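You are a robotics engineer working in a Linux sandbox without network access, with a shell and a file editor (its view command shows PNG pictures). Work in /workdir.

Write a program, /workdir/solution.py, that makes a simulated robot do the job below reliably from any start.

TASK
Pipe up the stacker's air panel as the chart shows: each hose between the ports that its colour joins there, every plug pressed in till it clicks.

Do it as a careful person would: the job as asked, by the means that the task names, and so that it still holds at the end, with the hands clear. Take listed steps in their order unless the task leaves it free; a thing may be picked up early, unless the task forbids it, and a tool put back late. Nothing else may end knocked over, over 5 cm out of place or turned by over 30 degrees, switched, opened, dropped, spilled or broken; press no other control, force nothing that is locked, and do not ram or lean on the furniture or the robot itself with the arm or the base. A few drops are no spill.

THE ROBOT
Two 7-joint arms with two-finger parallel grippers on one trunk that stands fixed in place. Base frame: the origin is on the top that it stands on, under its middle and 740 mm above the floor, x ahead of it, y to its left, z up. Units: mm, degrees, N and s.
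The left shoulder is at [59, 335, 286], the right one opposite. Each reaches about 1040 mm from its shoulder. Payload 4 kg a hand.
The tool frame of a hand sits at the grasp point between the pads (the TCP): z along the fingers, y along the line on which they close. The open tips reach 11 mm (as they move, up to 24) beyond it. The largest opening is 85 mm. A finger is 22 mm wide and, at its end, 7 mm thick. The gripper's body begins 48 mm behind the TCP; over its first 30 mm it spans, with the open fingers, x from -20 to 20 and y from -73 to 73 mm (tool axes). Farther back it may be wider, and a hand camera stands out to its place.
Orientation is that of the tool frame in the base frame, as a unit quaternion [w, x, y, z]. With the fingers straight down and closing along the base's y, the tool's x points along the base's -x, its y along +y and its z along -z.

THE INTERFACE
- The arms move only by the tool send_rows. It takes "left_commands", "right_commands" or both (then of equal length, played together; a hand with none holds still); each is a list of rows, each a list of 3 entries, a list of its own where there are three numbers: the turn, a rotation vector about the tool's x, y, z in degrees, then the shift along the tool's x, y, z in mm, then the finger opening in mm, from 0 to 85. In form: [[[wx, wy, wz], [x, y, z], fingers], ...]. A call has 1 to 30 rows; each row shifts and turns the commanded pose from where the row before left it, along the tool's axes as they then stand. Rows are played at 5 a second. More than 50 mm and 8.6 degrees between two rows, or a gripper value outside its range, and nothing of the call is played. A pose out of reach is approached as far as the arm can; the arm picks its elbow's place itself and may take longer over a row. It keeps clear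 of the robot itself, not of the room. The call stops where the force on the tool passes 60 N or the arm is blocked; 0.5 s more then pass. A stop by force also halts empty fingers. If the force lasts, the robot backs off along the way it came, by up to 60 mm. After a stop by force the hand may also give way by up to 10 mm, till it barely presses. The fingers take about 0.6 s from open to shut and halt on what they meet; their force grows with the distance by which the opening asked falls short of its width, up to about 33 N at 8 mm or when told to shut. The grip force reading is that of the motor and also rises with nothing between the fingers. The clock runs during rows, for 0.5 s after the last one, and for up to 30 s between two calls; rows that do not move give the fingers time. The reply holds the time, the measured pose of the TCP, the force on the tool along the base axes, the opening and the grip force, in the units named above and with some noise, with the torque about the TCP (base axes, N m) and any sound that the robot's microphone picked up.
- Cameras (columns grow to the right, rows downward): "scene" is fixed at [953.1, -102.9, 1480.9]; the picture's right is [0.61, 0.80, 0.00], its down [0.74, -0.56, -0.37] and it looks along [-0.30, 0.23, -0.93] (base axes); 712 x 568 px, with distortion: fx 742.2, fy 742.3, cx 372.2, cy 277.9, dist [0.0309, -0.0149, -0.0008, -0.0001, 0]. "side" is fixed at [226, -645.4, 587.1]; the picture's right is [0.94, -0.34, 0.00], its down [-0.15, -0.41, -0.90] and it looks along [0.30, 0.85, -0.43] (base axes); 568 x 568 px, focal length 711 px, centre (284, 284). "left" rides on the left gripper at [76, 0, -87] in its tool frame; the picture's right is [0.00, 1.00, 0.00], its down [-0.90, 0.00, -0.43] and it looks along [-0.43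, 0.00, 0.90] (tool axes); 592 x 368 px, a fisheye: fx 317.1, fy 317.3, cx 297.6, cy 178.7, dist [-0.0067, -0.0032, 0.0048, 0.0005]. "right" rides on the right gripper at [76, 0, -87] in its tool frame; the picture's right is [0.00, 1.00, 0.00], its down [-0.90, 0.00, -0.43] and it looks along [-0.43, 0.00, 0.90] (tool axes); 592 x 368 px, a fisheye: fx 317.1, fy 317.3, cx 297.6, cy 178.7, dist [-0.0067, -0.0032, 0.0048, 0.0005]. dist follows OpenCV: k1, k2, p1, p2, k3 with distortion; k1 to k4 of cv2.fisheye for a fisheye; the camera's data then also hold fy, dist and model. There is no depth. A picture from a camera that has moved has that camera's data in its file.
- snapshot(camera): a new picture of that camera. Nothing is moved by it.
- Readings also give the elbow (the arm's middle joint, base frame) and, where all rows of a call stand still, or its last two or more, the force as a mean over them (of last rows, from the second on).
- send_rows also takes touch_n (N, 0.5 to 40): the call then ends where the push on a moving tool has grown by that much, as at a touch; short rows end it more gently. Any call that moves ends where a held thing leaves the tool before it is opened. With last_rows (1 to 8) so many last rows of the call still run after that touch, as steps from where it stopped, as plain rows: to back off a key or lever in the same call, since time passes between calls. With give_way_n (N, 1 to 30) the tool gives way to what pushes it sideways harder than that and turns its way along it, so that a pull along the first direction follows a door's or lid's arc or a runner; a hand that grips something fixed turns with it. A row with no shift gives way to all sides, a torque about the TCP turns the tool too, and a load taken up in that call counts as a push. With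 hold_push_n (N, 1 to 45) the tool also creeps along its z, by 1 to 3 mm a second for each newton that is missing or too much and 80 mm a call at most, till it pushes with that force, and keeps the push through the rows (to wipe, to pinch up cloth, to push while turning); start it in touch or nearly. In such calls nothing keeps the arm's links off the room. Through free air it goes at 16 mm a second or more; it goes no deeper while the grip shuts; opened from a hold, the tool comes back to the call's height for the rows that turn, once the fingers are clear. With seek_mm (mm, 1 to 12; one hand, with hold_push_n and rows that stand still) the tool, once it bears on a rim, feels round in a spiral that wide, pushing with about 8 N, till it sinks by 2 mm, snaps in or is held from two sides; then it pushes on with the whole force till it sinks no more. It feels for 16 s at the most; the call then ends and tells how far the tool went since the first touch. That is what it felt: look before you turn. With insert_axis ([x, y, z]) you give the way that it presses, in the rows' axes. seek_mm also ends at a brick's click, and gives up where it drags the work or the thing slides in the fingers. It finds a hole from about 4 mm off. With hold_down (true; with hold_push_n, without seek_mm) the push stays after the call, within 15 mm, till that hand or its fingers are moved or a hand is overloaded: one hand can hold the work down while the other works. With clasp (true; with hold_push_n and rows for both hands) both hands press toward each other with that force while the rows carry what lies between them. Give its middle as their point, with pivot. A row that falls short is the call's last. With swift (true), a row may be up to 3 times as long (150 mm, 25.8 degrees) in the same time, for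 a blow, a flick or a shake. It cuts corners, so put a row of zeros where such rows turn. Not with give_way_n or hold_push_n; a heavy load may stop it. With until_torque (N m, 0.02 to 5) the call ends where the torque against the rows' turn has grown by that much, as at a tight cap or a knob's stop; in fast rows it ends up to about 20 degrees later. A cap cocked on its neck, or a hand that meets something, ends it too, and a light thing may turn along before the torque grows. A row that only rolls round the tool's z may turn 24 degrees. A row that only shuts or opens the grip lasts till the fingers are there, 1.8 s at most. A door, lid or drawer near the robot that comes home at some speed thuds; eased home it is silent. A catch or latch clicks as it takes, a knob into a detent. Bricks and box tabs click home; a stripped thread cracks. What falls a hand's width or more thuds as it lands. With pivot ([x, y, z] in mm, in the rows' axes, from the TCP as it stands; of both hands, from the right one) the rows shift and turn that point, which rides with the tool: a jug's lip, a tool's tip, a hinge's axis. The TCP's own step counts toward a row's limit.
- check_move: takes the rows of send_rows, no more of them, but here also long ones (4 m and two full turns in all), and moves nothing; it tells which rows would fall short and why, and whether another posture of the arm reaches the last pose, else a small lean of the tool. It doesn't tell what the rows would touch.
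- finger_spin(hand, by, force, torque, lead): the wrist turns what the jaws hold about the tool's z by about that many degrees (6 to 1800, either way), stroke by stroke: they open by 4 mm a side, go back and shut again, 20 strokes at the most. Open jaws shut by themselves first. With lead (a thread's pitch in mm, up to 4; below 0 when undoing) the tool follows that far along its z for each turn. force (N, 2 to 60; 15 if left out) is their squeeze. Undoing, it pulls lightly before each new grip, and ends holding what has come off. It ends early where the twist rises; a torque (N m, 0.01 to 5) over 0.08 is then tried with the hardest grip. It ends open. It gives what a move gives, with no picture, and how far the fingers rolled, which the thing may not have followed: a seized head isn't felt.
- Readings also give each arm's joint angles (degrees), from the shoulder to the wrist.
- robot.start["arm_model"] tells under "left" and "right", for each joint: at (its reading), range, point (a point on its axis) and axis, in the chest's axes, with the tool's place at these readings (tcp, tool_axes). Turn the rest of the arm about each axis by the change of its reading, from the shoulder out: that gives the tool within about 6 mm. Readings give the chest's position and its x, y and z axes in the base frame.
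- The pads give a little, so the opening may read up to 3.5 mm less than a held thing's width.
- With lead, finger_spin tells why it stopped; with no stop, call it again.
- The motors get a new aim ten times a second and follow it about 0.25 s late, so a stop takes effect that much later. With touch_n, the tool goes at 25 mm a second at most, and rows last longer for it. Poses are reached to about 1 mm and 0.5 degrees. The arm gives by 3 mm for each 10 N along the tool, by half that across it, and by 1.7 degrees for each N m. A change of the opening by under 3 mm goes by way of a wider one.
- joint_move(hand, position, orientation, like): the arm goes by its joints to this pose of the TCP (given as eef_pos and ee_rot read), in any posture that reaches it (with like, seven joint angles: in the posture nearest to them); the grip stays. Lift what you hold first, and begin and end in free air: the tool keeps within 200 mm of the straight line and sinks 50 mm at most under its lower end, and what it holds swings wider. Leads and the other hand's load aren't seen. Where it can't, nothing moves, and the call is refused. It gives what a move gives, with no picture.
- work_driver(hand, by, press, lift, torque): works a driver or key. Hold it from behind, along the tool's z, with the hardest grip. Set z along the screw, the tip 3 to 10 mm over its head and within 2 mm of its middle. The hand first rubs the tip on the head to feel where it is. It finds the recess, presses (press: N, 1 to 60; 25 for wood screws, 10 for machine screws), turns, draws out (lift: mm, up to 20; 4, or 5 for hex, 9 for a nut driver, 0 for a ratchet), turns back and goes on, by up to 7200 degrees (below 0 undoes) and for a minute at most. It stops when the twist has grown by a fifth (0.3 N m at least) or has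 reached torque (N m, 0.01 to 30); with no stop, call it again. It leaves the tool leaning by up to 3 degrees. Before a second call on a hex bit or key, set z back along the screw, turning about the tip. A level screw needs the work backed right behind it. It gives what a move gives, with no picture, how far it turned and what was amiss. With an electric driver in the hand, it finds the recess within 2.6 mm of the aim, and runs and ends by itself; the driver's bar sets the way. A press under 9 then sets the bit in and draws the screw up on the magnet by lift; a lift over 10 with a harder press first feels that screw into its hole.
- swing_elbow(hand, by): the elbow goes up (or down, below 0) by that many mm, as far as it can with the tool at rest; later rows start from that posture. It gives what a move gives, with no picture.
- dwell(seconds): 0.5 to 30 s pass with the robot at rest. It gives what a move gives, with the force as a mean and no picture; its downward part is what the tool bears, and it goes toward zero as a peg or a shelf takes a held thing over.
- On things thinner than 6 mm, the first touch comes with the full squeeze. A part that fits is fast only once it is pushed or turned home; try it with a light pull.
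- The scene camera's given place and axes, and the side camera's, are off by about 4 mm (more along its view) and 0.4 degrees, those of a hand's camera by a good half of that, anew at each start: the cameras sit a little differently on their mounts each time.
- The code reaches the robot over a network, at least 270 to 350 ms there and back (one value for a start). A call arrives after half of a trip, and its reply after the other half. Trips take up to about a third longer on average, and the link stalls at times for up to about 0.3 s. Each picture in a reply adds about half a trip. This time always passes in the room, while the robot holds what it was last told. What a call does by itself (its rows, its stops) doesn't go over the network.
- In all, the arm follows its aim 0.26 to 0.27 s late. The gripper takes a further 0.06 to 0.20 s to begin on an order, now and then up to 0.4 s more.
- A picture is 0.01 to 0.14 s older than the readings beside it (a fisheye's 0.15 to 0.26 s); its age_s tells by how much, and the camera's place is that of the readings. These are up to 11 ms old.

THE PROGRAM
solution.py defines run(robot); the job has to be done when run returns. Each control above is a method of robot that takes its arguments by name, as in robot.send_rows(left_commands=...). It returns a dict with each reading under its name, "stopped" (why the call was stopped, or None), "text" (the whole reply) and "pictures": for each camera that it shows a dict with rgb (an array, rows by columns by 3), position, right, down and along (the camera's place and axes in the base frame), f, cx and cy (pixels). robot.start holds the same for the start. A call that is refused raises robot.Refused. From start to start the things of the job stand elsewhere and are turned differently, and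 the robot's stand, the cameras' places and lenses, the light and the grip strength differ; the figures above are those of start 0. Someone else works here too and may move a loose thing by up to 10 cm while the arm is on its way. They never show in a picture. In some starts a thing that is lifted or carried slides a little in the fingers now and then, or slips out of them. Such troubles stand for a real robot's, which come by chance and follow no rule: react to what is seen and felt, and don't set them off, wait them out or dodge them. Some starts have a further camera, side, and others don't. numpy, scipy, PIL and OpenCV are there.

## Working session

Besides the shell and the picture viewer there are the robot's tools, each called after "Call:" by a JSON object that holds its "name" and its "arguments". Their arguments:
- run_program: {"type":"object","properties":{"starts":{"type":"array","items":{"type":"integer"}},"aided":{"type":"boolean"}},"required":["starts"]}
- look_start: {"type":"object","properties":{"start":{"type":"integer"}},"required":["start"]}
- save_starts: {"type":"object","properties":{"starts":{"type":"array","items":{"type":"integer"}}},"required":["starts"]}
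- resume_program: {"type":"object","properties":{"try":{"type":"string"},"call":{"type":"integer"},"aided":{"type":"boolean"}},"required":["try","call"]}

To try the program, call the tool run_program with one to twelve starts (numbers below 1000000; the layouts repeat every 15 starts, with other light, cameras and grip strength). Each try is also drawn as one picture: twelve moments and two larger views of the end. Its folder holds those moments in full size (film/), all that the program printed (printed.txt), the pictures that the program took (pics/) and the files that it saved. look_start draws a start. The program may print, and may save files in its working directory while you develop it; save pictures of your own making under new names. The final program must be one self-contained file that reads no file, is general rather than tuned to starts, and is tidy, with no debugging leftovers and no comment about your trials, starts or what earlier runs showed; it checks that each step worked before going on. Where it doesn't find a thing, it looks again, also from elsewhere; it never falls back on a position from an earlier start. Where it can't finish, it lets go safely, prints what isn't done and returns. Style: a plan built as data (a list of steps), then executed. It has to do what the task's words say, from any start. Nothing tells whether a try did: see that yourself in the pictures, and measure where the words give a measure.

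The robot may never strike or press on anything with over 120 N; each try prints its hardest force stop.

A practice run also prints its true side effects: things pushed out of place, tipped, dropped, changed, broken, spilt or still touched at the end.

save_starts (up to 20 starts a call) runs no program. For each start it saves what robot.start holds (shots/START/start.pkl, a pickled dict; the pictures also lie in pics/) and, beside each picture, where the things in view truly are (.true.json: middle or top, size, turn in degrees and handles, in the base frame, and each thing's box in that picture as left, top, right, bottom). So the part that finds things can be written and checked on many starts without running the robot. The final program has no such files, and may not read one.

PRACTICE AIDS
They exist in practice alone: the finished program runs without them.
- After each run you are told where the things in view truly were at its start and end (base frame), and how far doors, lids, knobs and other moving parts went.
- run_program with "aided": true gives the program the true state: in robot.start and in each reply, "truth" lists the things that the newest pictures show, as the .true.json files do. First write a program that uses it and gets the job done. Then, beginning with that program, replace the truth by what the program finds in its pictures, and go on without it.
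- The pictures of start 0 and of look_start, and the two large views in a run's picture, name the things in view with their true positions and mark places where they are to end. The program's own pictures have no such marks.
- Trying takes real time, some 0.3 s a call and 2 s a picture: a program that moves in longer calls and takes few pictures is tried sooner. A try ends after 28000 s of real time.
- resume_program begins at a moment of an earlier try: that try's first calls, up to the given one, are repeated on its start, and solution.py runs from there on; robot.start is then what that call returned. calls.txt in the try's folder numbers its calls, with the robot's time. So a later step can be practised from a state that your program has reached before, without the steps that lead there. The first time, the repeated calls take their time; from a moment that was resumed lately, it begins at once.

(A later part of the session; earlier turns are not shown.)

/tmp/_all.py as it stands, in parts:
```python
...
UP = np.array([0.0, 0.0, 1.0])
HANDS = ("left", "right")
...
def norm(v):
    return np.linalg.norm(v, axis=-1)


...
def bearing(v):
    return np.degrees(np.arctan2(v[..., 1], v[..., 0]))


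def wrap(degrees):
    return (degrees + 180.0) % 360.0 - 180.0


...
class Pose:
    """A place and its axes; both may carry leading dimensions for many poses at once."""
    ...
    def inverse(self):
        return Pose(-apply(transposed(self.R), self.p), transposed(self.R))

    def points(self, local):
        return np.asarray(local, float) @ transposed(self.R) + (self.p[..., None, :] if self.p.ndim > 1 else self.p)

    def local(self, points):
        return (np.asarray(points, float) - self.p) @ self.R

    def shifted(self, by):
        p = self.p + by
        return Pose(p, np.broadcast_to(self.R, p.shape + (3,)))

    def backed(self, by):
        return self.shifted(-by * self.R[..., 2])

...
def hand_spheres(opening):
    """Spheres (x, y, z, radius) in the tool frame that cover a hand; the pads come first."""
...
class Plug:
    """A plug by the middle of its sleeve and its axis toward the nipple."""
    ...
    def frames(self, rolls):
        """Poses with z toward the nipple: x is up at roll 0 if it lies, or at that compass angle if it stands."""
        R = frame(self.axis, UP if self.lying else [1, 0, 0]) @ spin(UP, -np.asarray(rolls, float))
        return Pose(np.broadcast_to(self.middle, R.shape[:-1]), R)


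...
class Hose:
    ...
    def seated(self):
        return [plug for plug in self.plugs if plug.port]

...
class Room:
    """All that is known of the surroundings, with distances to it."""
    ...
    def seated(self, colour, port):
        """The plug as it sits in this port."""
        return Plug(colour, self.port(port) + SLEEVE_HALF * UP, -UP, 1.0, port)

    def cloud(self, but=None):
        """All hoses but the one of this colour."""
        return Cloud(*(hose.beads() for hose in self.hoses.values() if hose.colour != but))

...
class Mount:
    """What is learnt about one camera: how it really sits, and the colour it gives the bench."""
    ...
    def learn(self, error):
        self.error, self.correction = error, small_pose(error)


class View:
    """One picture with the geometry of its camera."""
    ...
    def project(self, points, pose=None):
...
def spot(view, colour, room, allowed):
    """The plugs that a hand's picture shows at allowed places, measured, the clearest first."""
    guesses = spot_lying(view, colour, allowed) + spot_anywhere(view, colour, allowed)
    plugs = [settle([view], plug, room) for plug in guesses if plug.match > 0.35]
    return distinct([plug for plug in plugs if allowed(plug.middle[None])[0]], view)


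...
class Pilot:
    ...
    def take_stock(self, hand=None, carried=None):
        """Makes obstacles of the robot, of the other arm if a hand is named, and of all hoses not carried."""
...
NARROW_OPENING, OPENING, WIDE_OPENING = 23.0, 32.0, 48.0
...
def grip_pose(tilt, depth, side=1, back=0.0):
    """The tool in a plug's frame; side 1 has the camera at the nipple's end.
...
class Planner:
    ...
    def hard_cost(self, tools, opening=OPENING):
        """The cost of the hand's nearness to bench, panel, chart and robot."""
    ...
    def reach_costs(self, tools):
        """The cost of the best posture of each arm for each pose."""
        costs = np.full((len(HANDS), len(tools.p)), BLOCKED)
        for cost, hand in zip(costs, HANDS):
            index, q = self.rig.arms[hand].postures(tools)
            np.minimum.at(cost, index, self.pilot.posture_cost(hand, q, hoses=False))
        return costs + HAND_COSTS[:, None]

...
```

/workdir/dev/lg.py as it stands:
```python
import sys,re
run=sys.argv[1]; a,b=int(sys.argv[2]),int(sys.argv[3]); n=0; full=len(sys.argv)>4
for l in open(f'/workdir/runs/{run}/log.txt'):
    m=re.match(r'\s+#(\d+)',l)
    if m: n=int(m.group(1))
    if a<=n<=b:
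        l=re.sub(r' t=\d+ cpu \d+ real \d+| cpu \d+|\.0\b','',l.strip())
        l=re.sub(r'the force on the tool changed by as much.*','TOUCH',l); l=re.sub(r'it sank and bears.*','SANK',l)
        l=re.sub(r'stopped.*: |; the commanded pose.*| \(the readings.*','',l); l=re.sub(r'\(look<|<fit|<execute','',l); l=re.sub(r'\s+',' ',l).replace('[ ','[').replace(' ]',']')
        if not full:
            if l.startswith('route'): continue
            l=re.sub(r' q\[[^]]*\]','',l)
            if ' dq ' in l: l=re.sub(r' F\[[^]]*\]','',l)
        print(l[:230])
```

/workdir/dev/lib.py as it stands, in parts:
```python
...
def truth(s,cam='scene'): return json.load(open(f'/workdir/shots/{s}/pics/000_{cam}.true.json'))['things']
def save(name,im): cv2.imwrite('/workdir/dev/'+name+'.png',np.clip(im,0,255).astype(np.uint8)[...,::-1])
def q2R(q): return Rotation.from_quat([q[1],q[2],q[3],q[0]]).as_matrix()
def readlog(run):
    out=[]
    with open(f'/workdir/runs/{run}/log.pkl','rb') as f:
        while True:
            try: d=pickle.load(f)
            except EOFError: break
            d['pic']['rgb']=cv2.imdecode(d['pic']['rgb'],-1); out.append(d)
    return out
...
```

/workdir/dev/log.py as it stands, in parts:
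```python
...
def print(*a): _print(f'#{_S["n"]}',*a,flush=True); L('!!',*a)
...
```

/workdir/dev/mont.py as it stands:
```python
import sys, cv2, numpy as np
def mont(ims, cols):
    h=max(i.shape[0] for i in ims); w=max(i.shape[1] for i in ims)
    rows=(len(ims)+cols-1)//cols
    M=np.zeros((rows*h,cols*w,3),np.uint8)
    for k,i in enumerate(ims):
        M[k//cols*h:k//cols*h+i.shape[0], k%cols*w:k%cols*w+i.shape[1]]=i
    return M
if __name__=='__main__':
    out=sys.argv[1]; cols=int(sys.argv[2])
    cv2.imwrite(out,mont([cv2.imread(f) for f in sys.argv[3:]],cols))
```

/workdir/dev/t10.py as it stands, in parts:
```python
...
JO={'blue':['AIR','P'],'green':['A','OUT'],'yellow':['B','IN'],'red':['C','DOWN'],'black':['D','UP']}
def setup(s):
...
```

```bash
cd /workdir/dev; cat lib.py fake.py t11.py t22.py; cat build.sh
```

```text
import glob, pickle, json, time, sys, os
_src=''.join(open(f).read() for f in sorted(glob.glob('/workdir/dev/src/*.py')))
open('/tmp/_all.py','w').write(_src)
exec(compile(_src,'/tmp/_all.py','exec'))
np.set_printoptions(precision=2, suppress=True, linewidth=170)
from mont import mont
def start(s): return pickle.load(open(f'/workdir/shots/{s}/start.pkl','rb'))
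def truth(s,cam='scene'): return json.load(open(f'/workdir/shots/{s}/pics/000_{cam}.true.json'))['things']
def save(name,im): cv2.imwrite('/workdir/dev/'+name+'.png',np.clip(im,0,255).astype(np.uint8)[...,::-1])
def q2R(q): return Rotation.from_quat([q[1],q[2],q[3],q[0]]).as_matrix()
def readlog(run):
    out=[]
    with open(f'/workdir/runs/{run}/log.pkl','rb') as f:
        while True:
            try: d=pickle.load(f)
            except EOFError: break
            d['pic']['rgb']=cv2.imdecode(d['pic']['rgb'],-1); out.append(d)
    return out
def views(run,err=None):
    mounts={h:Mount([2.5]*3+[.3]*3) for h in HANDS}; mounts['scene']=Mount([6]*3+[.5]*3); mounts['side']=Mount([6]*3+[.5]*3)
    V=[]
    for d in readlog(run):
        c=d['cam']; n=d['now']
        hand=(Pose(np.array(n[c+'_eef_pos']),q2R(n[c+'_ee_rot'])),n[c+'_grip_width']) if c in HANDS else ()
        v=View(d['pic'],mounts[c],*hand); v.raw=d['pic']['rgb']; v.n=d['n']; v.cam=c; v.who=d['who']; v.truth=d['truth']; v.now=n
        mounts[c].learn(d['err']); V.append(v)
    return V,mounts
# kinematic stand-in for the robot, to try the planning offline
from lib import *
class Fake:
    class Refused(Exception): pass
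    def __init__(s,k):
        s.start=start(k); s.now=dict(s.start); s.t=0
        chest=Pose(np.array(s.start['chest position']),np.array(s.start['chest axes']).T)
        s.arms={h:Arm(s.start['arm_model'][h],chest) for h in HANDS}
    def _set(s,h,q):
        T=s.arms[h].chain(q)[2]; x,y,z,w=Rotation.from_matrix(T.R).as_quat()
        s.now={**s.now,h+'_joint angles':list(q),h+'_eef_pos':list(T.p),h+'_ee_rot':[w,x,y,z],'time':s.t,'stopped':None}; return s.now
    def joint_move(s,hand,position,orientation,like):
        s.t+=1.3+np.abs(np.array(like)-s.now[hand+'_joint angles']).max()/19; return s._set(hand,np.array(like))
    def send_rows(s,**k):
        h='left' if 'left_commands' in k else 'right'; q=np.array(s.now[h+'_joint angles']); T=s.arms[h].chain(q)[2]
        for w,d,g in k[h+'_commands']:
            T=T*Pose(np.array(d,float),turn(w)); q,ok=s.arms[h].follow(q,T); s.t+=.2
            if not ok or s.arms[h].margin(q)<0: print('      !! short',q)
        s.t+=.9; s.now={**s.now,h+'_grip_width':g if g>0 else 16}
        return s._set(h,q)
    def snapshot(s,camera): return {'pictures':{camera:s.start['pictures'][camera]}}
from t10 import *
for s in map(int,sys.argv[1:]):
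    f,rig,room,pilot,pl,ch=setup(s)
    known = [room.panel.points([(x, y, 0) for x in PANEL_BLOCKS[0, :2] for y in PANEL_BLOCKS[0, 2:4]]),room.chart.points([[-CHART_HALF_WIDTH, 0, 0], [CHART_HALF_WIDTH, 0, 0]])]
    room.claim(np.concatenate(known + [hose.curve() for hose in room.hoses.values()]))
    yaw=bearing(room.panel.R[:,0]); pilot.park('right'); pilot.park('left')
    def show(o):
        if o is None: return 'None'
        tilt=90-angle_between(o.grip.R[:,2],UP)
        return f"{o.hand[0]} {o.cost:.0f} t{tilt:.0f} "+(f"{o.port}@{wrap(bearing(o.end.R[:,0])-yaw):.0f}"+(f" land {wrap(bearing(o.end.R[:,0])+o.bend-yaw):.0f}" if o.prospects else f" top {max(w.p[2] for w in o.way):.0f}") if o.port else f"stage{room.panel.local(o.end.p)[:2].round()}")
    print('start',s,'park',rig.pose('right').p.round(),rig.pose('left').p.round())
    for col in pl.order():
        hose=room.hoses[col]; o=pl.first_plug(hose); out=[]
        if o is None or o.cost>1.5*STAGING_COST:
            out.append(show(o)); o=pl.staging(hose); out.append(show(o))
            if o is not None:
                moved=Pose(o.end.p*[1,1,0]+8*UP,frame(o.end.R[:,2]*[1,1,0],UP))*o.plug.frames(0).inverse(); hose.plugs=[Plug(col,moved.points(p.middle),moved.R@p.axis,1.) for p in hose.plugs]
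                o=pl.first_plug(hose)
        out.append(show(o))
        if o is not None:
            hose.plugs=pl.hanging(room.seated(col,o.port),bearing(o.end.R[:,0])+o.bend).plugs; hose.plugs[1].match=1
            out.append(show(pl.second_plug(hose)))
        print('  ',col,' | '.join(out))
        room.hoses[col]=Hose(col,[room.seated(col,p) for p in JO[col]])
from t10 import *
s=int(sys.argv[1]); f,rig,room,pilot,pl,ch=setup(s); yaw=bearing(room.panel.R[:,0])
for col,oth in (('red','black'),('black','red')):
  for c in JO: room.hoses[c]=Hose(c,[],JO[c])
  room.hoses[oth]=Hose(oth,[room.seated(oth,p) for p in JO[oth]],JO[oth]); pilot.take_stock(carried=col)
  T=pl.tables(room.hoses[col],[pilot.cloud]); P=pl.prospects(T)
  idx=np.argsort(wrap(ROLLS-yaw)); f2=lambda v:' '.join('  -' if x>=99 else '%3.0f'%x for x in v[idx])
  print(col,'      ',' '.join('%3.0f'%(x/10) for x in wrap(ROLLS-yaw)[idx]))
  for port in T:
    first,land,second=T[port]
    print(f'{port:4} base ',f2(first[0,0].min(0))); print(f'{port:4} first',f2(first.sum(0)[0].min(0))); print(f'{port:4} secnd',f2(second.sum(0)[0].min(0)))
    print(f'{port:4} lrisk',f2(pl.landing_costs(port))); print(f'{port:4} ltake',f2(at_angles(land.sum(0).min((1,2,3)).clip(0,100),ROLLS))); print(f'{port:4} finis',f2(P[port][1]))
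#!/bin/bash
cd /workdir/dev
if [ "$1" = final ]; then cat src/*.py > ../solution.py; else cat src/*.py log.py $1 > ../solution.py; fi
python3 -m py_compile ../solution.py && wc -l ../solution.py; date
```

```bash
cd /workdir/dev; cat src/40_view.py; sed -n 1,123p src/45_panel.py | grep -n "def \|class "
```

```text
# ---------------------------------------------------------------- pictures

class Mount:
    """What is learnt about one camera: how it really sits, and the colour it gives the bench."""

    def __init__(self, spread):
        self.spread = np.array(spread, float)
        self.tints = []
        self.learn(np.zeros(6))

    def learn(self, error):
        self.error, self.correction = error, small_pose(error)


class View:
    """One picture with the geometry of its camera."""

    def __init__(self, picture, mount, tool=None, opening=None):
        self.mount, self.tool, self.opening = mount, tool, opening
        u, _, v = np.linalg.svd(np.array([picture["right"], picture["down"], picture["along"]], float).T)
        self.given = Pose(np.array(picture["position"], float), u @ v)
        self.f = np.array([picture["f"], picture.get("fy", picture["f"])], float)
        self.centre = np.array([picture["cx"], picture["cy"]], float)
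        self.k = np.array(picture.get("dist", np.zeros(5)), float)
        self.fisheye = picture.get("model") == "fisheye"
        rgb = np.asarray(picture["rgb"], np.float32)
        self.rgb = rgb / self._bench_colour(rgb)
        self.layers = {}
        self.free = self._past_fingers()

    def _bench_colour(self, rgb):
        pixels = rgb[::3, ::3].reshape(-1, 3) + 1
        grey = pixels.mean(1)
        pale = np.ptp(pixels, axis=1) < 0.4 * grey
        low, high = np.percentile(grey[pale], (60, 95))
        colour = np.median(pixels[pale & (grey >= low) & (grey <= high)], 0)
        self.mount.tints.append(colour / colour.mean())
        return (np.median(self.mount.tints, 0) * colour.mean()).astype(np.float32)

    def _past_fingers(self):
        """One where the picture shows the room, zero where it shows the hand that carries the camera."""
        free = np.ones(self.rgb.shape[:2], np.float32)
        if self.tool is not None:
            h, tip = self.opening / 2, finger_reach(self.opening)
            parts = ([(11, h, tip), (11, h + 8, tip), (11, h, tip - 38), (11, h + 15, tip - 38), (11, h + 12, tip - 14)],
                     [(20, h + 2, tip - 40), (14, h + 38, tip - 48), (14, h / 2 + 56, -84), (20, 6, -84)],
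                     [(30, 0, -70), (30, 30, -70), (30, 0, -80), (30, 30, -80)])
            for corners, side in itertools.product(parts, (1, -1)):
                points = self.tool.points([(x * s, y * side, z) for x, y, z in corners for s in (1, -1)])
                cv2.fillConvexPoly(free, cv2.convexHull(self.project(points).round().astype(np.int32)), 0)
        return free

    @property
    def pose(self):
        return self.given * self.mount.correction

    def _distort(self, n):
        k, x, y = self.k, n[..., :1], n[..., 1:]
        r2 = x * x + y * y
        if self.fisheye:
            return n * (1 + r2 * (k[0] + r2 * (k[1] + r2 * (k[2] + r2 * k[3]))))
        skew = np.concatenate([2 * k[2] * x * y + k[3] * (r2 + 2 * x * x), k[2] * (r2 + 2 * y * y) + 2 * k[3] * x * y], -1)
        return n * (1 + r2 * (k[0] + r2 * (k[1] + r2 * k[4]))) + skew

    def project(self, points, pose=None):
        c = (pose or self.pose).local(points)
        if self.fisheye:
            r = np.hypot(c[..., :1], c[..., 1:2]) + 1e-9
            n = c[..., :2] / r * np.minimum(np.arctan2(r, c[..., 2:]), 1.6)
        else:
            n = np.clip(c[..., :2] / np.maximum(c[..., 2:], 1), -1.5, 1.5)
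        return self._distort(n) * self.f + self.centre

    def rays(self, pixels):
        seen = (np.asarray(pixels, float) - self.centre) / self.f
        n = seen.copy()
        for _ in range(6):
            n += seen - self._distort(n)
        r = norm(n)[..., None] + 1e-9
        c = np.concatenate([n * np.sin(r) / r, np.cos(r)] if self.fisheye else [n, np.ones_like(r)], -1)
        return unit(c) @ self.pose.R.T

    def on_level(self, pixels, z):
        """Where these pixels' rays meet the level z."""
        rays, eye = self.rays(pixels), self.pose.p
        return eye + rays * (z - eye[2]) / np.minimum(rays[..., 2:], -1e-3)

    def shows(self, points):
        return self.sample(self.free, points) > 0.99

    def sample(self, layer, points):
        """The layer's values at the places where these points show."""
        return values_at(layer, self.project(points))

    def pixel_size(self, points):
        """How many mm a pixel spans at these points."""
        return norm(points - self.given.p) / self.f[0]

    def layer(self, colour):
        """How much each pixel looks like this colour, from 0 to 1."""
        if colour not in self.layers:
            self.layers[colour] = likeness(self.rgb, colour) * self.free
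        return self.layers[colour]


def values_at(layer, pixels, blend=cv2.INTER_LINEAR):
    """A layer's values at these pixels; zero outside the picture."""
    flat = pixels.astype(np.float32).reshape(-1, 2)
    values = cv2.remap(layer, np.resize(flat, (-(-len(flat) // 1024), 1024, 2)), None, blend)
    return values.reshape((-1,) + layer.shape[2:])[:len(flat)].reshape(pixels.shape[:-1] + layer.shape[2:])


def likeness(rgb, colour):
    """For colours given as shares of the bench's colour."""
    r, g, b = np.moveaxis(rgb, -1, 0)
    top = rgb.max(-1) + 0.06
    if colour == "blue":
        return ramp((b - np.maximum(r, g)) / top, 0.10, 0.40)
    if colour == "green":
        return ramp((g - r) / top, 0.12, 0.42) * ramp((g - b) / top, 0.0, 0.10)
    if colour == "red":
        return ramp((r - np.maximum(g, b)) / top, 0.15, 0.55) * ramp((g - b) / top, 0.22, 0.12)
    if colour == "black":
        return ramp(np.log(top), -0.1, -2.1) * ramp(np.ptp(rgb, axis=-1) / top, 0.45, 0.25)
    golden = ramp((np.minimum(r, g) - b) / top, 0.12, 0.52)
    if colour == "yellow":
        return golden * ramp(g / (r + 0.01), 0.76, 0.86)
    return golden * ramp(g / (r + 0.01), 0.50, 0.62)


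def contrast(colour, inside, outside):
    """How well two likenesses fit a thing of this colour against something else; a shadow is half black."""
    if colour == "black":
        return ramp(inside, 0.15, 0.35) * np.clip(5 * (inside - outside), -1, 1)
    return inside - outside


def blobs(layer, smallest, largest):
    """The middles of the patches in a layer whose area in pixels lies between these."""
    _, _, stats, middles = cv2.connectedComponentsWithStats((layer > 0.5).astype(np.uint8))
    area = stats[1:, cv2.CC_STAT_AREA]
    return middles[1:][(area >= smallest) & (area <= largest)]


def peaks(layer, radius, least, most=60):
    """The pixels, strongest first, at which a layer shows a round patch of about this radius."""
    patch = cv2.GaussianBlur(layer, (0, 0), 0.6 * radius) - cv2.GaussianBlur(layer, (0, 0), 1.5 * radius)
    size = 2 * int(np.ceil(radius)) + 1
    rows, cols = np.nonzero((patch >= cv2.dilate(patch, np.ones((size, size), np.uint8))) & (patch > least))
    return np.stack([cols, rows], -1)[np.argsort(-patch[rows, cols])[:most]].astype(float)


3:def match_pattern(pattern, view, pixels, tolerance):
23:def find_panel(view):
32:def chart_dots(offsets=(0, 0)):
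36:def find_chart(view, distance):
43:def read_chart(view, chart):
57:def find_mouth(view, guess, reach):
67:    def mean_over(mask):
83:class Survey:
86:    def __init__(self, room, mounts):
90:    def add(self, view, reach=4.0):
105:    def _solve(self):
109:        def misses(x):
```

```bash
cd /workdir/dev; cat t10.py; cat > t30.py <<'E'
from t10 import *
for s in range(15):
    f,rig,room,pilot,pl,ch=setup(s); yaw=bearing(room.panel.R[:,0])
    print(s,'yaw %.0f'%yaw,'L',room.panel.local(rig.arms['left'].shoulder)[:2].round(),'R',room.panel.local(rig.arms['right'].shoulder)[:2].round(),'chart',room.panel.local(room.chart.p)[:2].round(),'%.0f'%wrap(bearing(room.chart.R[:,0])-yaw))
E
python t30.py; ls /workdir/runs/012_start22/film; python -c "
from lib import *
print([ (t['name']) for t in truth(0)])"
```

```text
from fake import *
JO={'blue':['AIR','P'],'green':['A','OUT'],'yellow':['B','IN'],'red':['C','DOWN'],'black':['D','UP']}
def setup(s):
    f=Fake(s); rig=Rig(f); room=Room(); pilot=Pilot(rig,room); v=rig.look('scene'); room.panel=find_panel(v)
    T=truth(s); T2=sum([truth(s,c) for c in ('left','right')],[])
    ch=[t for t in T+T2 if t['name']=='hose chart']
    pc=room.panel.points(PANEL_MIDDLE)
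    offs=[]
    for col in COLOURS:
        for t in T:
            if t['name']==col+' hose plug':
                a=heading(t['yaw']+90.); c=np.array(t['centre']); a=a*np.sign(a@(pc-c))
                room.hoses[col].plugs.append(Plug(col,c-1.5*a,a,1.))
        for p in spot_lying(v,col,room.may_hold_plug,3):
            q=min(room.hoses[col].plugs,key=lambda q:norm(q.middle-p.middle))
            if p.match>.7: offs.append(q.middle-p.middle)
    room.panel.p[:2]+=np.median(offs,0)[:2]
    if ch: t=ch[0]; room.chart=level_pose(*(np.array(t['centre'])-95*heading(t['yaw']+90.))[:2],t['yaw'])
    else: room.chart=room.panel*level_pose(50,270,0)
    for c in JO: room.hoses[c].ports=JO[c]
    return f,rig,room,pilot,Planner(rig,room,pilot),bool(ch)
if __name__=='__main__':
  for s in map(int,sys.argv[1:]):
    f,rig,room,pilot,pl,ch=setup(s); t0=time.time()
    order=pl.order(); print('start',s,'yaw %.0f'%bearing(room.panel.R[:,0]),'chart',room.panel.local(room.chart.p)[:2].round(),ch,order,'%.0fs'%(time.time()-t0))
    for col in order:
        pilot.take_stock(); ports=JO[col]; cl=[room.cloud(col)]
        tables={a:pl.port_costs(col,a,b,cl) for a,b in (ports,ports[::-1])}
        sc=pl.seating_costs(ports,tables,[1]); pk,chs=pl.pick_costs(room.hoses[col])
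        tot=sc+np.minimum(pk,STAGING_COST)[...,None]; i=np.unravel_index(tot.argmin(),tot.shape)
        yaw=bearing(room.panel.R[:,0]); first=tables[ports[i[0]]][0].sum(0)[i[2:]]
        print(f"   {col:6} {ports[i[0]]:4} side {i[1]} {HANDS[i[2]]:5} tilt {TILTS[i[3]]:.0f} from {wrap(ROLLS[i[4]]-yaw):4.0f} land {wrap(ROLLS[i[4]]-yaw+(-90,90)[i[1]]):4.0f} total {tot.min():.1f} pick {pk[i[1:4]]:.1f} first {first:.1f} best2 {tables[ports[1-i[0]]][2].sum(0).min():.1f}")
        room.hoses[col]=Hose(col,[room.seated(col,p) for p in ports])
0 yaw 45 L [-415.  386.] R [-881.  -82.] chart [-115.  264.] 2
1 yaw 45 L [-419.  381.] R [-883.  -88.] chart [ 68. 250.] 1
2 yaw 90 L [-210.  236.] R [-870.  241.] chart [ 50. 270.] 0
3 yaw 90 L [-212.  232.] R [-872.  233.] chart [ 50. 270.] 0
4 yaw 45 L [-409.  436.] R [-878.  -28.] chart [ 47. 258.] -6
5 yaw 45 L [-416.  435.] R [-885.  -30.] chart [ -6. 335.] 3
6 yaw 45 L [-416.  434.] R [-880.  -36.] chart [ 70. 260.] -3
7 yaw 45 L [-361.  433.] R [-825.  -36.] chart [ 57. 274.] -2
8 yaw 45 L [-416.  437.] R [-886.  -26.] chart [ 66. 285.] 6
9 yaw 89 L [-212.  233.] R [-872.  226.] chart [ 50. 270.] 0
10 yaw 45 L [-417.  433.] R [-885.  -33.] chart [ 15. 288.] 6
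11 yaw 45 L [-416.  386.] R [-884.  -80.] chart [-117.  307.] 1
12 yaw 45 L [-414.  434.] R [-878.  -35.] chart [ -8. 294.] 1
13 yaw 90 L [-207.  231.] R [-867.  228.] chart [100. 283.] 5
14 yaw 90 L [-206.  234.] R [-866.  234.] chart [ 67. 300.] -4
00_0s.png
01_21s.png
02_83s.png
03_146s.png
04_186s.png
05_225s.png
06_305s.png
07_386s.png
08_505s.png
09_681s.png
10_805s.png
11_975s.png
['blue air hose', 'blue hose plug', 'blue hose plug', 'green air hose', 'green hose plug', 'green hose plug', 'yellow air hose', 'yellow hose plug', 'yellow hose plug', 'red air hose', 'red hose plug', 'red hose plug', 'black air hose', 'black hose plug', 'black hose plug', 'hose chart']
```

```bash
cd /workdir/dev; python -c "
from lib import *
D=readlog('012_start22'); print([(d['n'],d['cam']) for d in D[-12:]])
ims=[d['pic']['rgb'] for d in D if d['cam']!='scene'][-3:]
D=readlog('012_start28'); ims+=[d['pic']['rgb'] for d in D if d['cam']!='scene'][-3:]
save('m1',mont(ims,3))"
```

```text
[(275, 'left'), (277, 'left'), (285, 'left'), (287, 'left'), (289, 'left'), (293, 'left'), (295, 'left'), (302, 'left'), (303, 'scene'), (305, 'left'), (307, 'left'), (312, 'left')]
```

View /workdir/dev/m1.png

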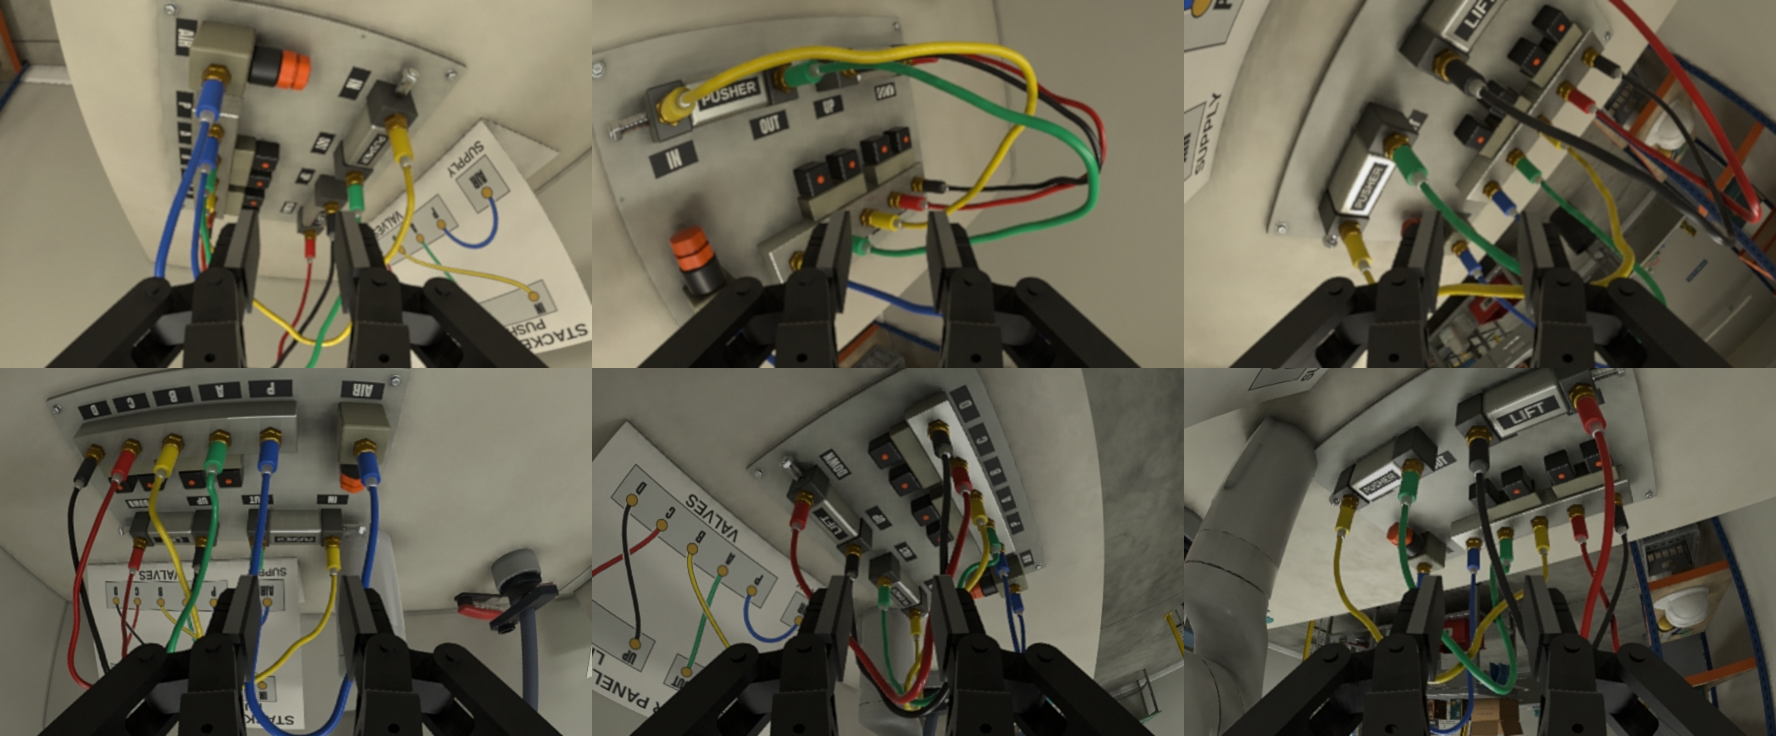

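```bash
cd /workdir/dev; cat > t31.py <<'E'
from t10 import *
def gap(cloud,tools,opening=OPENING,lifts=(0,30,60,90,130,170),backs=(30,60,100,140)):
    sp=np.vstack([hand_spheres(opening), [(0, 0, -270, 46), (0, 0, -310, 62)]])
    ways=[tools.shifted(l*UP) for l in lifts]+[tools.backed(b) for b in backs]
    return np.min([(cloud.tree.query(w.points(sp[:,:3]))[0]-sp[:,3]-3).min(-1) for w in ways],0)
s=int(sys.argv[1]); f,rig,room,pilot,pl,ch=setup(s); yaw=bearing(room.panel.R[:,0])
az=np.arange(-180,180,15.)
print(' '*14,' '.join('%3.0f'%(x/10) for x in az))
for spec in sys.argv[2:]:
  port,oth=spec.split(':'); oth=[c for c in JO if c[:3] in oth.split(',')]
  for c in JO: room.hoses[c]=Hose(c,[room.seated(c,p) for p in JO[c]] if c in oth else [],JO[c])
  pilot.take_stock(); cl=room.cloud()
  for t in (45,55,65,75):
    tools=room.seated('x',port).frames(az+yaw)*grip_pose(t,9.5)
    h=pl.hard_cost(tools); r=pl.reach_costs(tools).min(0); g=gap(cl,tools)
    print(f'{spec:10.10} t{t}',' '.join('  .' if rr>99 else '  #' if hh>10 else '%3.0f'%min(gg,99) for gg,hh,rr in zip(g,h,r)))
E
python t31.py 4 DOWN:bla C:bla UP:red D:red OUT:yel,red,bla A:yel,red,bla IN:gre,red,bla B:gre,red,bla
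```

```text
               -18 -16 -15 -14 -12 -10  -9  -8  -6  -4  -3  -2   0   2   3   4   6   8   9  10  12  14  15  16
DOWN:bla   t45 -31 -29 -26 -25 -30 -39 -23   .   .   .   .   .   .   .   .  63   .   .   .   .   .  -9 -14 -14
DOWN:bla   t55 -31 -38 -34 -38 -39 -37 -15   .   .   .   .   .   .   .  66  62  58   #   #  24   7  -6 -14 -14
DOWN:bla   t65 -17 -29 -37 -31 -32 -20 -12  -6   5  18   .  48  59  63  66  62  58  49  34  19   4  -6 -11  -9
DOWN:bla   t75  -4  -6  -9  -9 -14 -18 -17   0   9  16  27  40  50  52  54  52  50  39  26  13   4  -1  -8  -4
C:bla      t45  21  26  23  19  15   .   .   .   .   .   .   .   .   .   . -14 -15 -15 -33 -37 -11 -14   4  17
C:bla      t55  21  26  23  19  15   .   .   .   .   .   .   .   .   . -17 -17 -25 -27 -36 -33 -12  -7   2  17
C:bla      t65  21  25  23  18  15  14   .   .   .   .   .   .   . -23 -24 -26 -30 -33 -41 -26 -12 -12  -6  11
C:bla      t75  12  13  15  13  11  10   1  -8 -13 -12 -19 -20 -26 -32 -41 -37 -41 -36 -26 -15 -10 -12 -11   0
UP:red     t45  69  66  63  46  27   8  -6 -29   .   .   .   .   . -15 -14  -9   .   .   .   .  60  63  67  72
UP:red     t55  69  66  59  41  24   9 -15 -21 -40 -36 -35 -37 -30 -14 -12  -6   7  24  41  57  60  63  67  72
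UP:red     t65  69  65  52  35  21   8 -11 -15 -21 -32 -30 -28 -15 -10 -11  -5   5  20  34  49  60  63  67  71
UP:red     t75  58  57  43  29  19  12   4  -7 -17 -11 -10  -5  -2   2  -1   3   7  14  27  40  54  58  60  61
D:red      t45 -13 -12  -8 -10   .   .   .   .   .   .   .   .   .   .   .   3 -12 -12 -38 -33 -15 -16 -12 -11
D:red      t55 -17 -17 -14 -14   .   .   .   .   .   .   .   .   .   .   .  -1 -11 -13 -37 -31 -25 -24 -18 -21
D:red      t65 -24 -25 -16 -13 -13   .   .   .   .   .   .   .   .   .  11  -4 -13 -15 -28 -40 -35 -32 -28 -27
D:red      t75 -25 -20 -17 -11 -12  -8   .   .   .   .   .   .   .  14  -0 -14 -13 -11 -16 -24 -34 -39 -37 -33
OUT:yel,re t45 -26 -24 -20 -21 -21 -22 -34 -32 -18 -33 -35 -36 -20 -24 -14 -17   .   .   .   .   .   . -14 -15
OUT:yel,re t55 -28 -39 -27 -28 -28 -33 -34 -30 -14 -15 -38 -36 -32 -17  -9 -11  -3  13  29  23   7   . -12 -13
OUT:yel,re t65 -20 -32 -35 -31 -36 -41 -32 -18 -13 -17 -18 -22 -18  -7 -12 -10  -5   7  22  18   2 -10 -13 -10
OUT:yel,re t75 -12 -16 -17 -17 -18 -16 -12 -21 -15 -15 -16 -10 -11   8   6  -2  -5   3  14  10  -1 -10 -12 -11
A:yel,red, t45   8  11  16  19  15   .   .   .   .   .   .   .   . -38 -43 -39 -36 -21 -22 -25 -37 -18  -7  -2
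A:yel,red, t55   8  11  16  19  15  12   .   .   .   .   .   . -25 -38 -41 -33 -24 -18 -15 -29 -40 -20 -12  -9
A:yel,red, t65  -1  11  15  18  15  11   8  -3 -14 -11 -15 -18 -17 -15 -18 -19 -21 -26 -32 -42 -30 -16 -14 -15
A:yel,red, t75  -7   4   6   8   6   3   1  -8 -15 -12 -19 -27 -21 -25 -27 -33 -38 -39 -34 -30 -22 -18 -13 -11
IN:gre,red t45  76  71  67  63  60  45  28   2 -20 -38 -40 -37 -35 -16 -11  -9   .   .   .   .  60  63  67  72
IN:gre,red t55  76  71  66  62  59  41  23   6 -19 -29 -32 -40 -27 -13 -13  -5   8  25  41   .  60  63  67  72
IN:gre,red t65  76  71  66  62  51  35  22   5 -12 -12 -18 -17 -10  -7  -8  -1   7  21  34  50  60  63  67  71
IN:gre,red t75  68  66  64  57  43  29  20  11   0 -12 -11 -15 -17   5  12  11  12  16  29  41  55  62  66  68
B:gre,red, t45 -17 -12 -15 -11  -3   .   .   .   .   .   .   .   .   . -26 -43 -36 -34 -27 -20 -40 -30 -15 -15
B:gre,red, t55 -18 -17 -14 -14  -8   3   .   .   .   .   .   .   . -40 -35 -40 -31 -38 -21 -18 -35 -35 -26 -20
B:gre,red, t65 -25 -26 -16 -12 -13  -3   8   .   .   .   .   . -26 -36 -39 -39 -38 -25 -16 -18 -30 -40 -40 -34
B:gre,red, t75 -23 -17 -14 -13 -10  -8   1  -8 -12 -13 -13 -14 -21 -26 -24 -19 -15 -16 -14 -20 -18 -25 -28 -29
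```

```bash
cd /workdir/runs; grep -h -B1 -A1 "^   hanging" 012_start{16,17,19,20}/log.txt | grep -v "^--" | grep -v "in-hand" | cut -c1-150 | head -48; cd ../dev; python lg.py 012_start20 206 232 | cut -c1-150
```

```text
   hanging None true rel [  17.6   81.  -114.5] az 78 None
   turn False D from 135 bend -90 finish 2.1
   hanging None true rel [-120.5   56.  -107.7] az 155 None
   turn False C from -135 bend -90 finish 23.7
   hanging None true rel [ -73.9   14.5 -110.8] az 169 None
   turn False A from -135 bend -90 finish 2.5
   hanging None true rel [  88.8    4.7 -116.9] az 3 None
   turn False IN from -135 bend 90 finish 3.1
   hanging None true rel [  81.7    7.5 -112.5] az 5 None
   turn False AIR from -135 bend 90 finish 0.5
   hanging None true rel [  62.7  -57.2 -109.3] az -42 None
   turn False OUT from -30 bend -90 finish 1.3
   hanging None true rel [ -14.6   83.4 -113. ] az 100 None
   turn True D from -70 bend 90 finish 3.7
   hanging None true rel [ -77.6   61.7 -128.6] az 142 None
   turn False D from -70 bend 90 finish 3.7
   hanging None true rel [  27.7  -46.8 -179.4] az -59 None
   turn False DOWN from 30 bend -90 finish 0.4
   hanging None true rel [  -7.8   86.2 -106.9] az 95 None
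   turn False IN from -135 bend 90 finish 5.2
   hanging None true rel [  39.8   72.  -119.8] az 61 None
   turn False AIR from -135 bend 90 finish 0.2
   hanging None true rel [   4.8  -79.6 -111.9] az -87 None
   turn False D from 135 bend -90 finish 2.1
   hanging None true rel [  76.6  -22.1 -112.9] az -16 None
   turn False C from -135 bend 90 finish 9.9
   hanging None true rel [  76.9   27.6 -117. ] az 20 None
   turn False IN from -135 bend 90 finish 0.1
   hanging None true rel [ -77.3   15.9 -106.9] az 168 None
   turn False A from -135 bend -90 finish 4.7
   hanging None true rel [  33.2  -75.2 -114.1] az -66 None
   turn False P from 150 bend 90 finish 0.7
   hanging None true rel [  32.7   78.7 -119.1] az 67 None
   turn False D from 135 bend -90 finish 1.3
   hanging None true rel [  89.4   17.4 -130.8] az 11 None
   turn False DOWN from 60 bend -90 finish 9.7
   hanging None true rel [  75.7   20.1 -119.1] az 15 None
   turn False IN from -135 bend 90 finish 0.1
   hanging None true rel [ 35.9   9.2 -99.1] az 14 None
   turn False A from -135 bend -90 finish 3.2
   hanging None true rel [ -96.3  -71.4 -182.5] az -143 None
   turn False P from 165 bend 90 finish 1.3
#206 look left look_at<look_anew) true [([413, 124, 8], -39, 92), ([383, 136, 9], -10, 87)]
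refresh [382. 133.1 7.8] ax[16 99 -1] m0.67 v1f err[-0.8 -1.4 -1.2] tilt 89/87 | [410.8 121.6 8.] ax[62 79 1] m0.59 v1f err[-1.3 -1.2 0.] tilt 89/92
first_plug green left cost 12.2 tilt 45 plug [-324.5 64.3 7.8] x-from 36 -> A from -135 bend -90 top 113
#207 l dq 1 p[377.3 105.6 97.5] w31.4
#208 look left refresh<g) true [([413, 124, 8], -39, 92), ([383, 136, 9], -10, 87)]
refresh [381.3 132.6 8.2] ax[18 98 -3] m0.99 v2f err[-1.4 -1.9 -0.9] tilt 88/87
#209 l rows 7 touch=12 p[378.9 118.1 48.] F[-0.2 0.6 0.1] w22.5
#210 l rows 6 touch=10 p[378.9 122.4 28.3] F[-3.8 2.1 8.4] w22.1
miss [-0.6 -0.2 2.4] 0.3deg
#211 l rows 1 p[380.2 121.5 26.4] F[-1. 0.5 4.8] w15.8
#212 look left take<seat_first) true [([413, 124, 9], -40, 93), ([383, 136, 8], -10, 88)]
in-hand err (n,y,a) [-0. 0.1 2.1] tilt believed 88 true 88
#213 l rows 7 p[380.1 122.3 130.] F[0.6 0.4 -0.8] w15.8
#214 l dq 0 p[454.1 129.8 211.7] w15.8
#215 l dq 2 p[625.1 268. 292.9] w15.8
#216 look left hanging<g) true [([661, 295, 182], -163, 23), ([625, 286, 278], -166, 1)]
in-hand err (n,y,a) [-0.2 0.1 1.6] tilt believed 0 true 1
hanging None true rel [35.9 9.2 -99.1] az 14 None
turn False A from -135 bend -90 finish 3.2
#217 l rows 14 p[625.2 268.6 96.6] F[0.8 0.9 -1.1] w15.8
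#218 look left press_in<seat_first) true [([693, 307, 32], -161, 8), ([625, 286, 81], -166, 1)]
in-hand err (n,y,a) [0.5 0.2 2.4] tilt believed 0 true 1
seat tool z [624.9 267.7 73.3]
#219 l rows 2 touch=8 p[624.9 267.7 88.9] F[0.7 0.2 -0.8] w15.8
#220 l rows 7 touch=5 p[624.9 268.5 80.5] F[2.5 1.5 -3.3] w15.8 TOUCH
miss [-0. 0.8 4.2] 0.2deg
#221 l rows 4 hold_=16 p[625.4 268.4 74.8] F[-1.8 2. 8.7] w15.8 snap
#222 l rows 5 hold_=2 p[625.4 268.6 74.8] F[-0. 2.7 3.1] w15.8
#223 l rows 1 p[624.6 267.4 74.2] F[-0.1 0.9 0.1] w31.6
#224 l rows 6 p[624.6 221. 119.8] F[0.1 0. -0.2] w31.6
#225 look left press_in<seat_first) true [([691, 306, 32], -164, 4), ([625, 286, 60], -166, 2)]
refresh [690.2 302.9 35.5] ax[-21 -76 -62] m0.85 v1 err[-1.1 -4.2 2.6] tilt 52/4
#226 l dq 2 p[681.5 253.5 147.2] w31.6
#227 look left look_at<look_anew) true [([691, 306, 32], -164, 4), ([625, 286, 60], -166, 2)]
refresh [690.1 303.9 35.] ax[-2 -8 -100] m0.95 v2 err[-0.9 -2.2 1.5] tilt 5/4
second_plug green left cost 32.9 tilt 45 plug [14. -33.2 35.] x-from -135 -> OUT from -105 bend 0 top 160
#228 l dq 1 p[691.3 244.9 100.5] w31.6
#229 look left refresh<g) true [([691, 306, 32], -164, 4), ([625, 286, 60], -166, 2)]
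refresh [690. 303.6 35.1] ax[-3 -9 -100] m0.99 v3 err[-1. -2.6 1.6] tilt 5/4
#230 l rows 6 touch=12 p[689.6 275.9 63.5] F[-0.2 0.6 -0.4] w31.6
#231 l rows 6 touch=6 p[692.2 286.1 51.1] F[-0.3 -2.8 3.5] w31.6
miss [1.9 -3.6 3.9] 0.6deg
#232 l rows 3 touch=12 p[690.3 278.5 61.] F[1. -0.6 -0.2] w22.8
miss [-0.3 3. -3.1] 0.4deg
```

```bash
cd /workdir/dev; cp -r src src_012; cat > t32.py <<'E'
from lib import *
def load(run,pred):
    mounts={h:Mount([2.5]*3+[.3]*3) for h in HANDS}; mounts['scene']=Mount([6]*3+[.5]*3); out=[]
    with open(f'/workdir/runs/{run}/log.pkl','rb') as f:
        while True:
            try: d=pickle.load(f)
            except EOFError: break
            if not pred(d) and d['n']>14: continue
            d['pic']['rgb']=cv2.imdecode(d['pic']['rgb'],-1)
            c=d['cam']; n=d['now']
            hand=(Pose(np.array(n[c+'_eef_pos']),q2R(n[c+'_ee_rot'])),n[c+'_grip_width']) if c in HANDS else ()
            v=View(d['pic'],mounts[c],*hand); v.raw=d['pic']['rgb']; v.n=d['n']; v.cam=c; v.who=d['who']; v.truth=d['truth']; v.now=n; v.state=d['state']; v.run=run
            mounts[c].learn(d['err'])
            if pred(d): out.append(v)
    return out
def room_of(v):
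    room=Room(); s=v.state; room.panel=Pose(*s['panel']); room.chart=s['chart'] and Pose(*s['chart'])
    for c,ps in s['hoses'].items(): room.hoses[c].plugs=[Plug(c,m,a,k,p) for m,a,k,p in ps]
    return room
RUNS=[os.path.basename(r) for r in sorted(glob.glob('/workdir/runs/012_*'))]
if __name__=='__main__':
  ims=[]
  for run in RUNS:
    out=[]
    for v in load(run,lambda d:d['who'].startswith('look<hanging')):
        room=room_of(v); col=v.state['col']; held=(v.tool*Pose(*v.state['grip']).inverse()).p
        t=[t for t in v.truth if t['name']==col+' hose plug' and norm(t['centre']-held)>20]
        def allowed(points):
            away = points - held
            return (norm(away[:, :2]) < 150) & (away[:, 2] < -70) & (away[:, 2] > -200)
        P=spot(v,col,room,allowed); p=P[0] if P else None
        if not t: out.append(f'{v.n} no truth'); continue
        rel=t[0]['centre']-held; px=v.project(np.array(t[0]['centre'],float))
        out.append(f"{v.n}:{col[:3]} r{norm(rel[:2]):.0f} z{rel[2]:.0f} "+(f"m{p.match:.1f} daz{wrap(bearing(p.middle-held)-bearing(rel)):.0f} e{norm(p.middle-t[0]['centre']):.0f}" if p else 'NONE'))
        if p is None or p.match<.4 or norm(p.middle-t[0]['centre'])>25:
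            im=v.raw.copy(); cv2.circle(im,tuple(int(x) for x in px),22,(255,0,255),1); ims.append(cv2.putText(im,f"{run[-2:]} {v.n} {col}",(4,14),0,.5,(255,0,255),1))
    print(run[-2:],' | '.join(out))
  save('m1',cv2.resize(mont(ims[:16],4),None,fx=.8,fy=.8)); print(len(ims))
E
python t32.py
```

```text
16 41:bla r83 z-115 m0.9 daz0 e0 | 131:red r133 z-108 m0.3 daz18 e67 | 208:gre r75 z-111 m0.2 daz1 e11 | 251:yel r89 z-117 m0.8 daz-2 e9 | 362:blu r82 z-112 m0.9 daz1 e2
17 28:gre r85 z-109 m0.6 daz-0 e3 | 70:bla r85 z-113 m0.9 daz1 e4 | 80:bla r99 z-129 m0.5 daz104 e184 | 124:red r54 z-179 NONE | 187:yel r87 z-107 m0.8 daz3 e5 | 221:blu r82 z-120 m0.4 daz-8 e21
18 27:gre r76 z-106 m0.8 daz3 e4 | 73:bla r85 z-115 m0.5 daz-1 e19 | 75:bla r76 z-111 m0.5 daz6 e19 | 146:red r104 z-102 m0.2 daz16 e63 | 188:red r91 z-112 m0.7 daz-1 e10 | 287:yel r95 z-74 NONE | 329:blu r76 z-78 m0.2 daz-0 e14
19 27:bla r80 z-112 m0.2 daz-7 e33 | 141:red r80 z-113 m0.6 daz2 e2 | 199:yel r82 z-117 m0.2 daz-0 e6 | 232:gre r79 z-107 m0.8 daz1 e5 | 271:blu r82 z-114 m0.9 daz-1 e5
20 49:bla r85 z-119 m0.9 daz0 e4 | 116:red r91 z-131 m0.3 daz12 e28 | 172:yel r78 z-119 m0.7 daz-3 e8 | 216:gre r37 z-99 m0.3 daz-2 e43 | 316:blu r120 z-182 NONE
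22 42:bla r73 z-124 m0.3 daz2 e24 | 102:red r35 z-14 NONE | 189:yel r81 z-114 m0.3 daz-2 e13 | 234:gre r77 z-107 m0.8 daz1 e4 | 275:blu r82 z-115 m0.7 daz2 e9
23 50:bla r79 z-112 m0.3 daz-2 e9 | 142:red r59 z-145 m0.9 daz2 e5 | 222:yel r66 z-123 m0.3 daz-10 e16 | 298:gre r88 z-153 m0.3 daz-10 e17 | 358:blu r34 z-181 NONE
25 54:bla r93 z-123 m0.2 daz12 e48 | 123:red r85 z-143 m0.3 daz-8 e38 | 195:yel r77 z-115 m0.3 daz-8 e14 | 240:gre r68 z-159 m0.7 daz-2 e8 | 298:blu r82 z-122 m0.4 daz-3 e9 | 336:blu r84 z-179 m0.4 daz-2 e14
26 51:bla r59 z-116 m0.5 daz-3 e13 | 149:yel r80 z-112 m0.4 daz-1 e18 | 205:gre r95 z-122 m0.3 daz-4 e32 | 257:blu r52 z-116 m0.7 daz1 e9
27 102:bla r34 z-23 m0.2 daz53 e113 | 176:red r33 z-107 m0.7 daz3 e4 | 229:yel r67 z-115 m0.3 daz-11 e15 | 271:gre r81 z-113 m0.8 daz1 e5 | 317:blu r79 z-116 m1.0 daz-3 e7
28 25:gre r76 z-103 m0.8 daz3 e4 | 66:yel r115 z-227 NONE | 191:blu r84 z-111 m0.2 daz2 e7 | 232:bla r82 z-117 m0.9 daz0 e1 | 234:bla r75 z-109 m0.9 daz2 e9 | 284:red r86 z-120 m0.4 daz2 e4
29 24:gre r184 z-190 NONE | 106:yel r66 z-96 m0.8 daz-2 e11 | 109:yel r152 z-211 m0.2 daz-4 e33 | 202:blu r57 z-124 NONE | 248:bla r89 z-130 m0.1 daz-98 e141 | 303:red r88 z-121 m0.1 daz4 e18
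35
```

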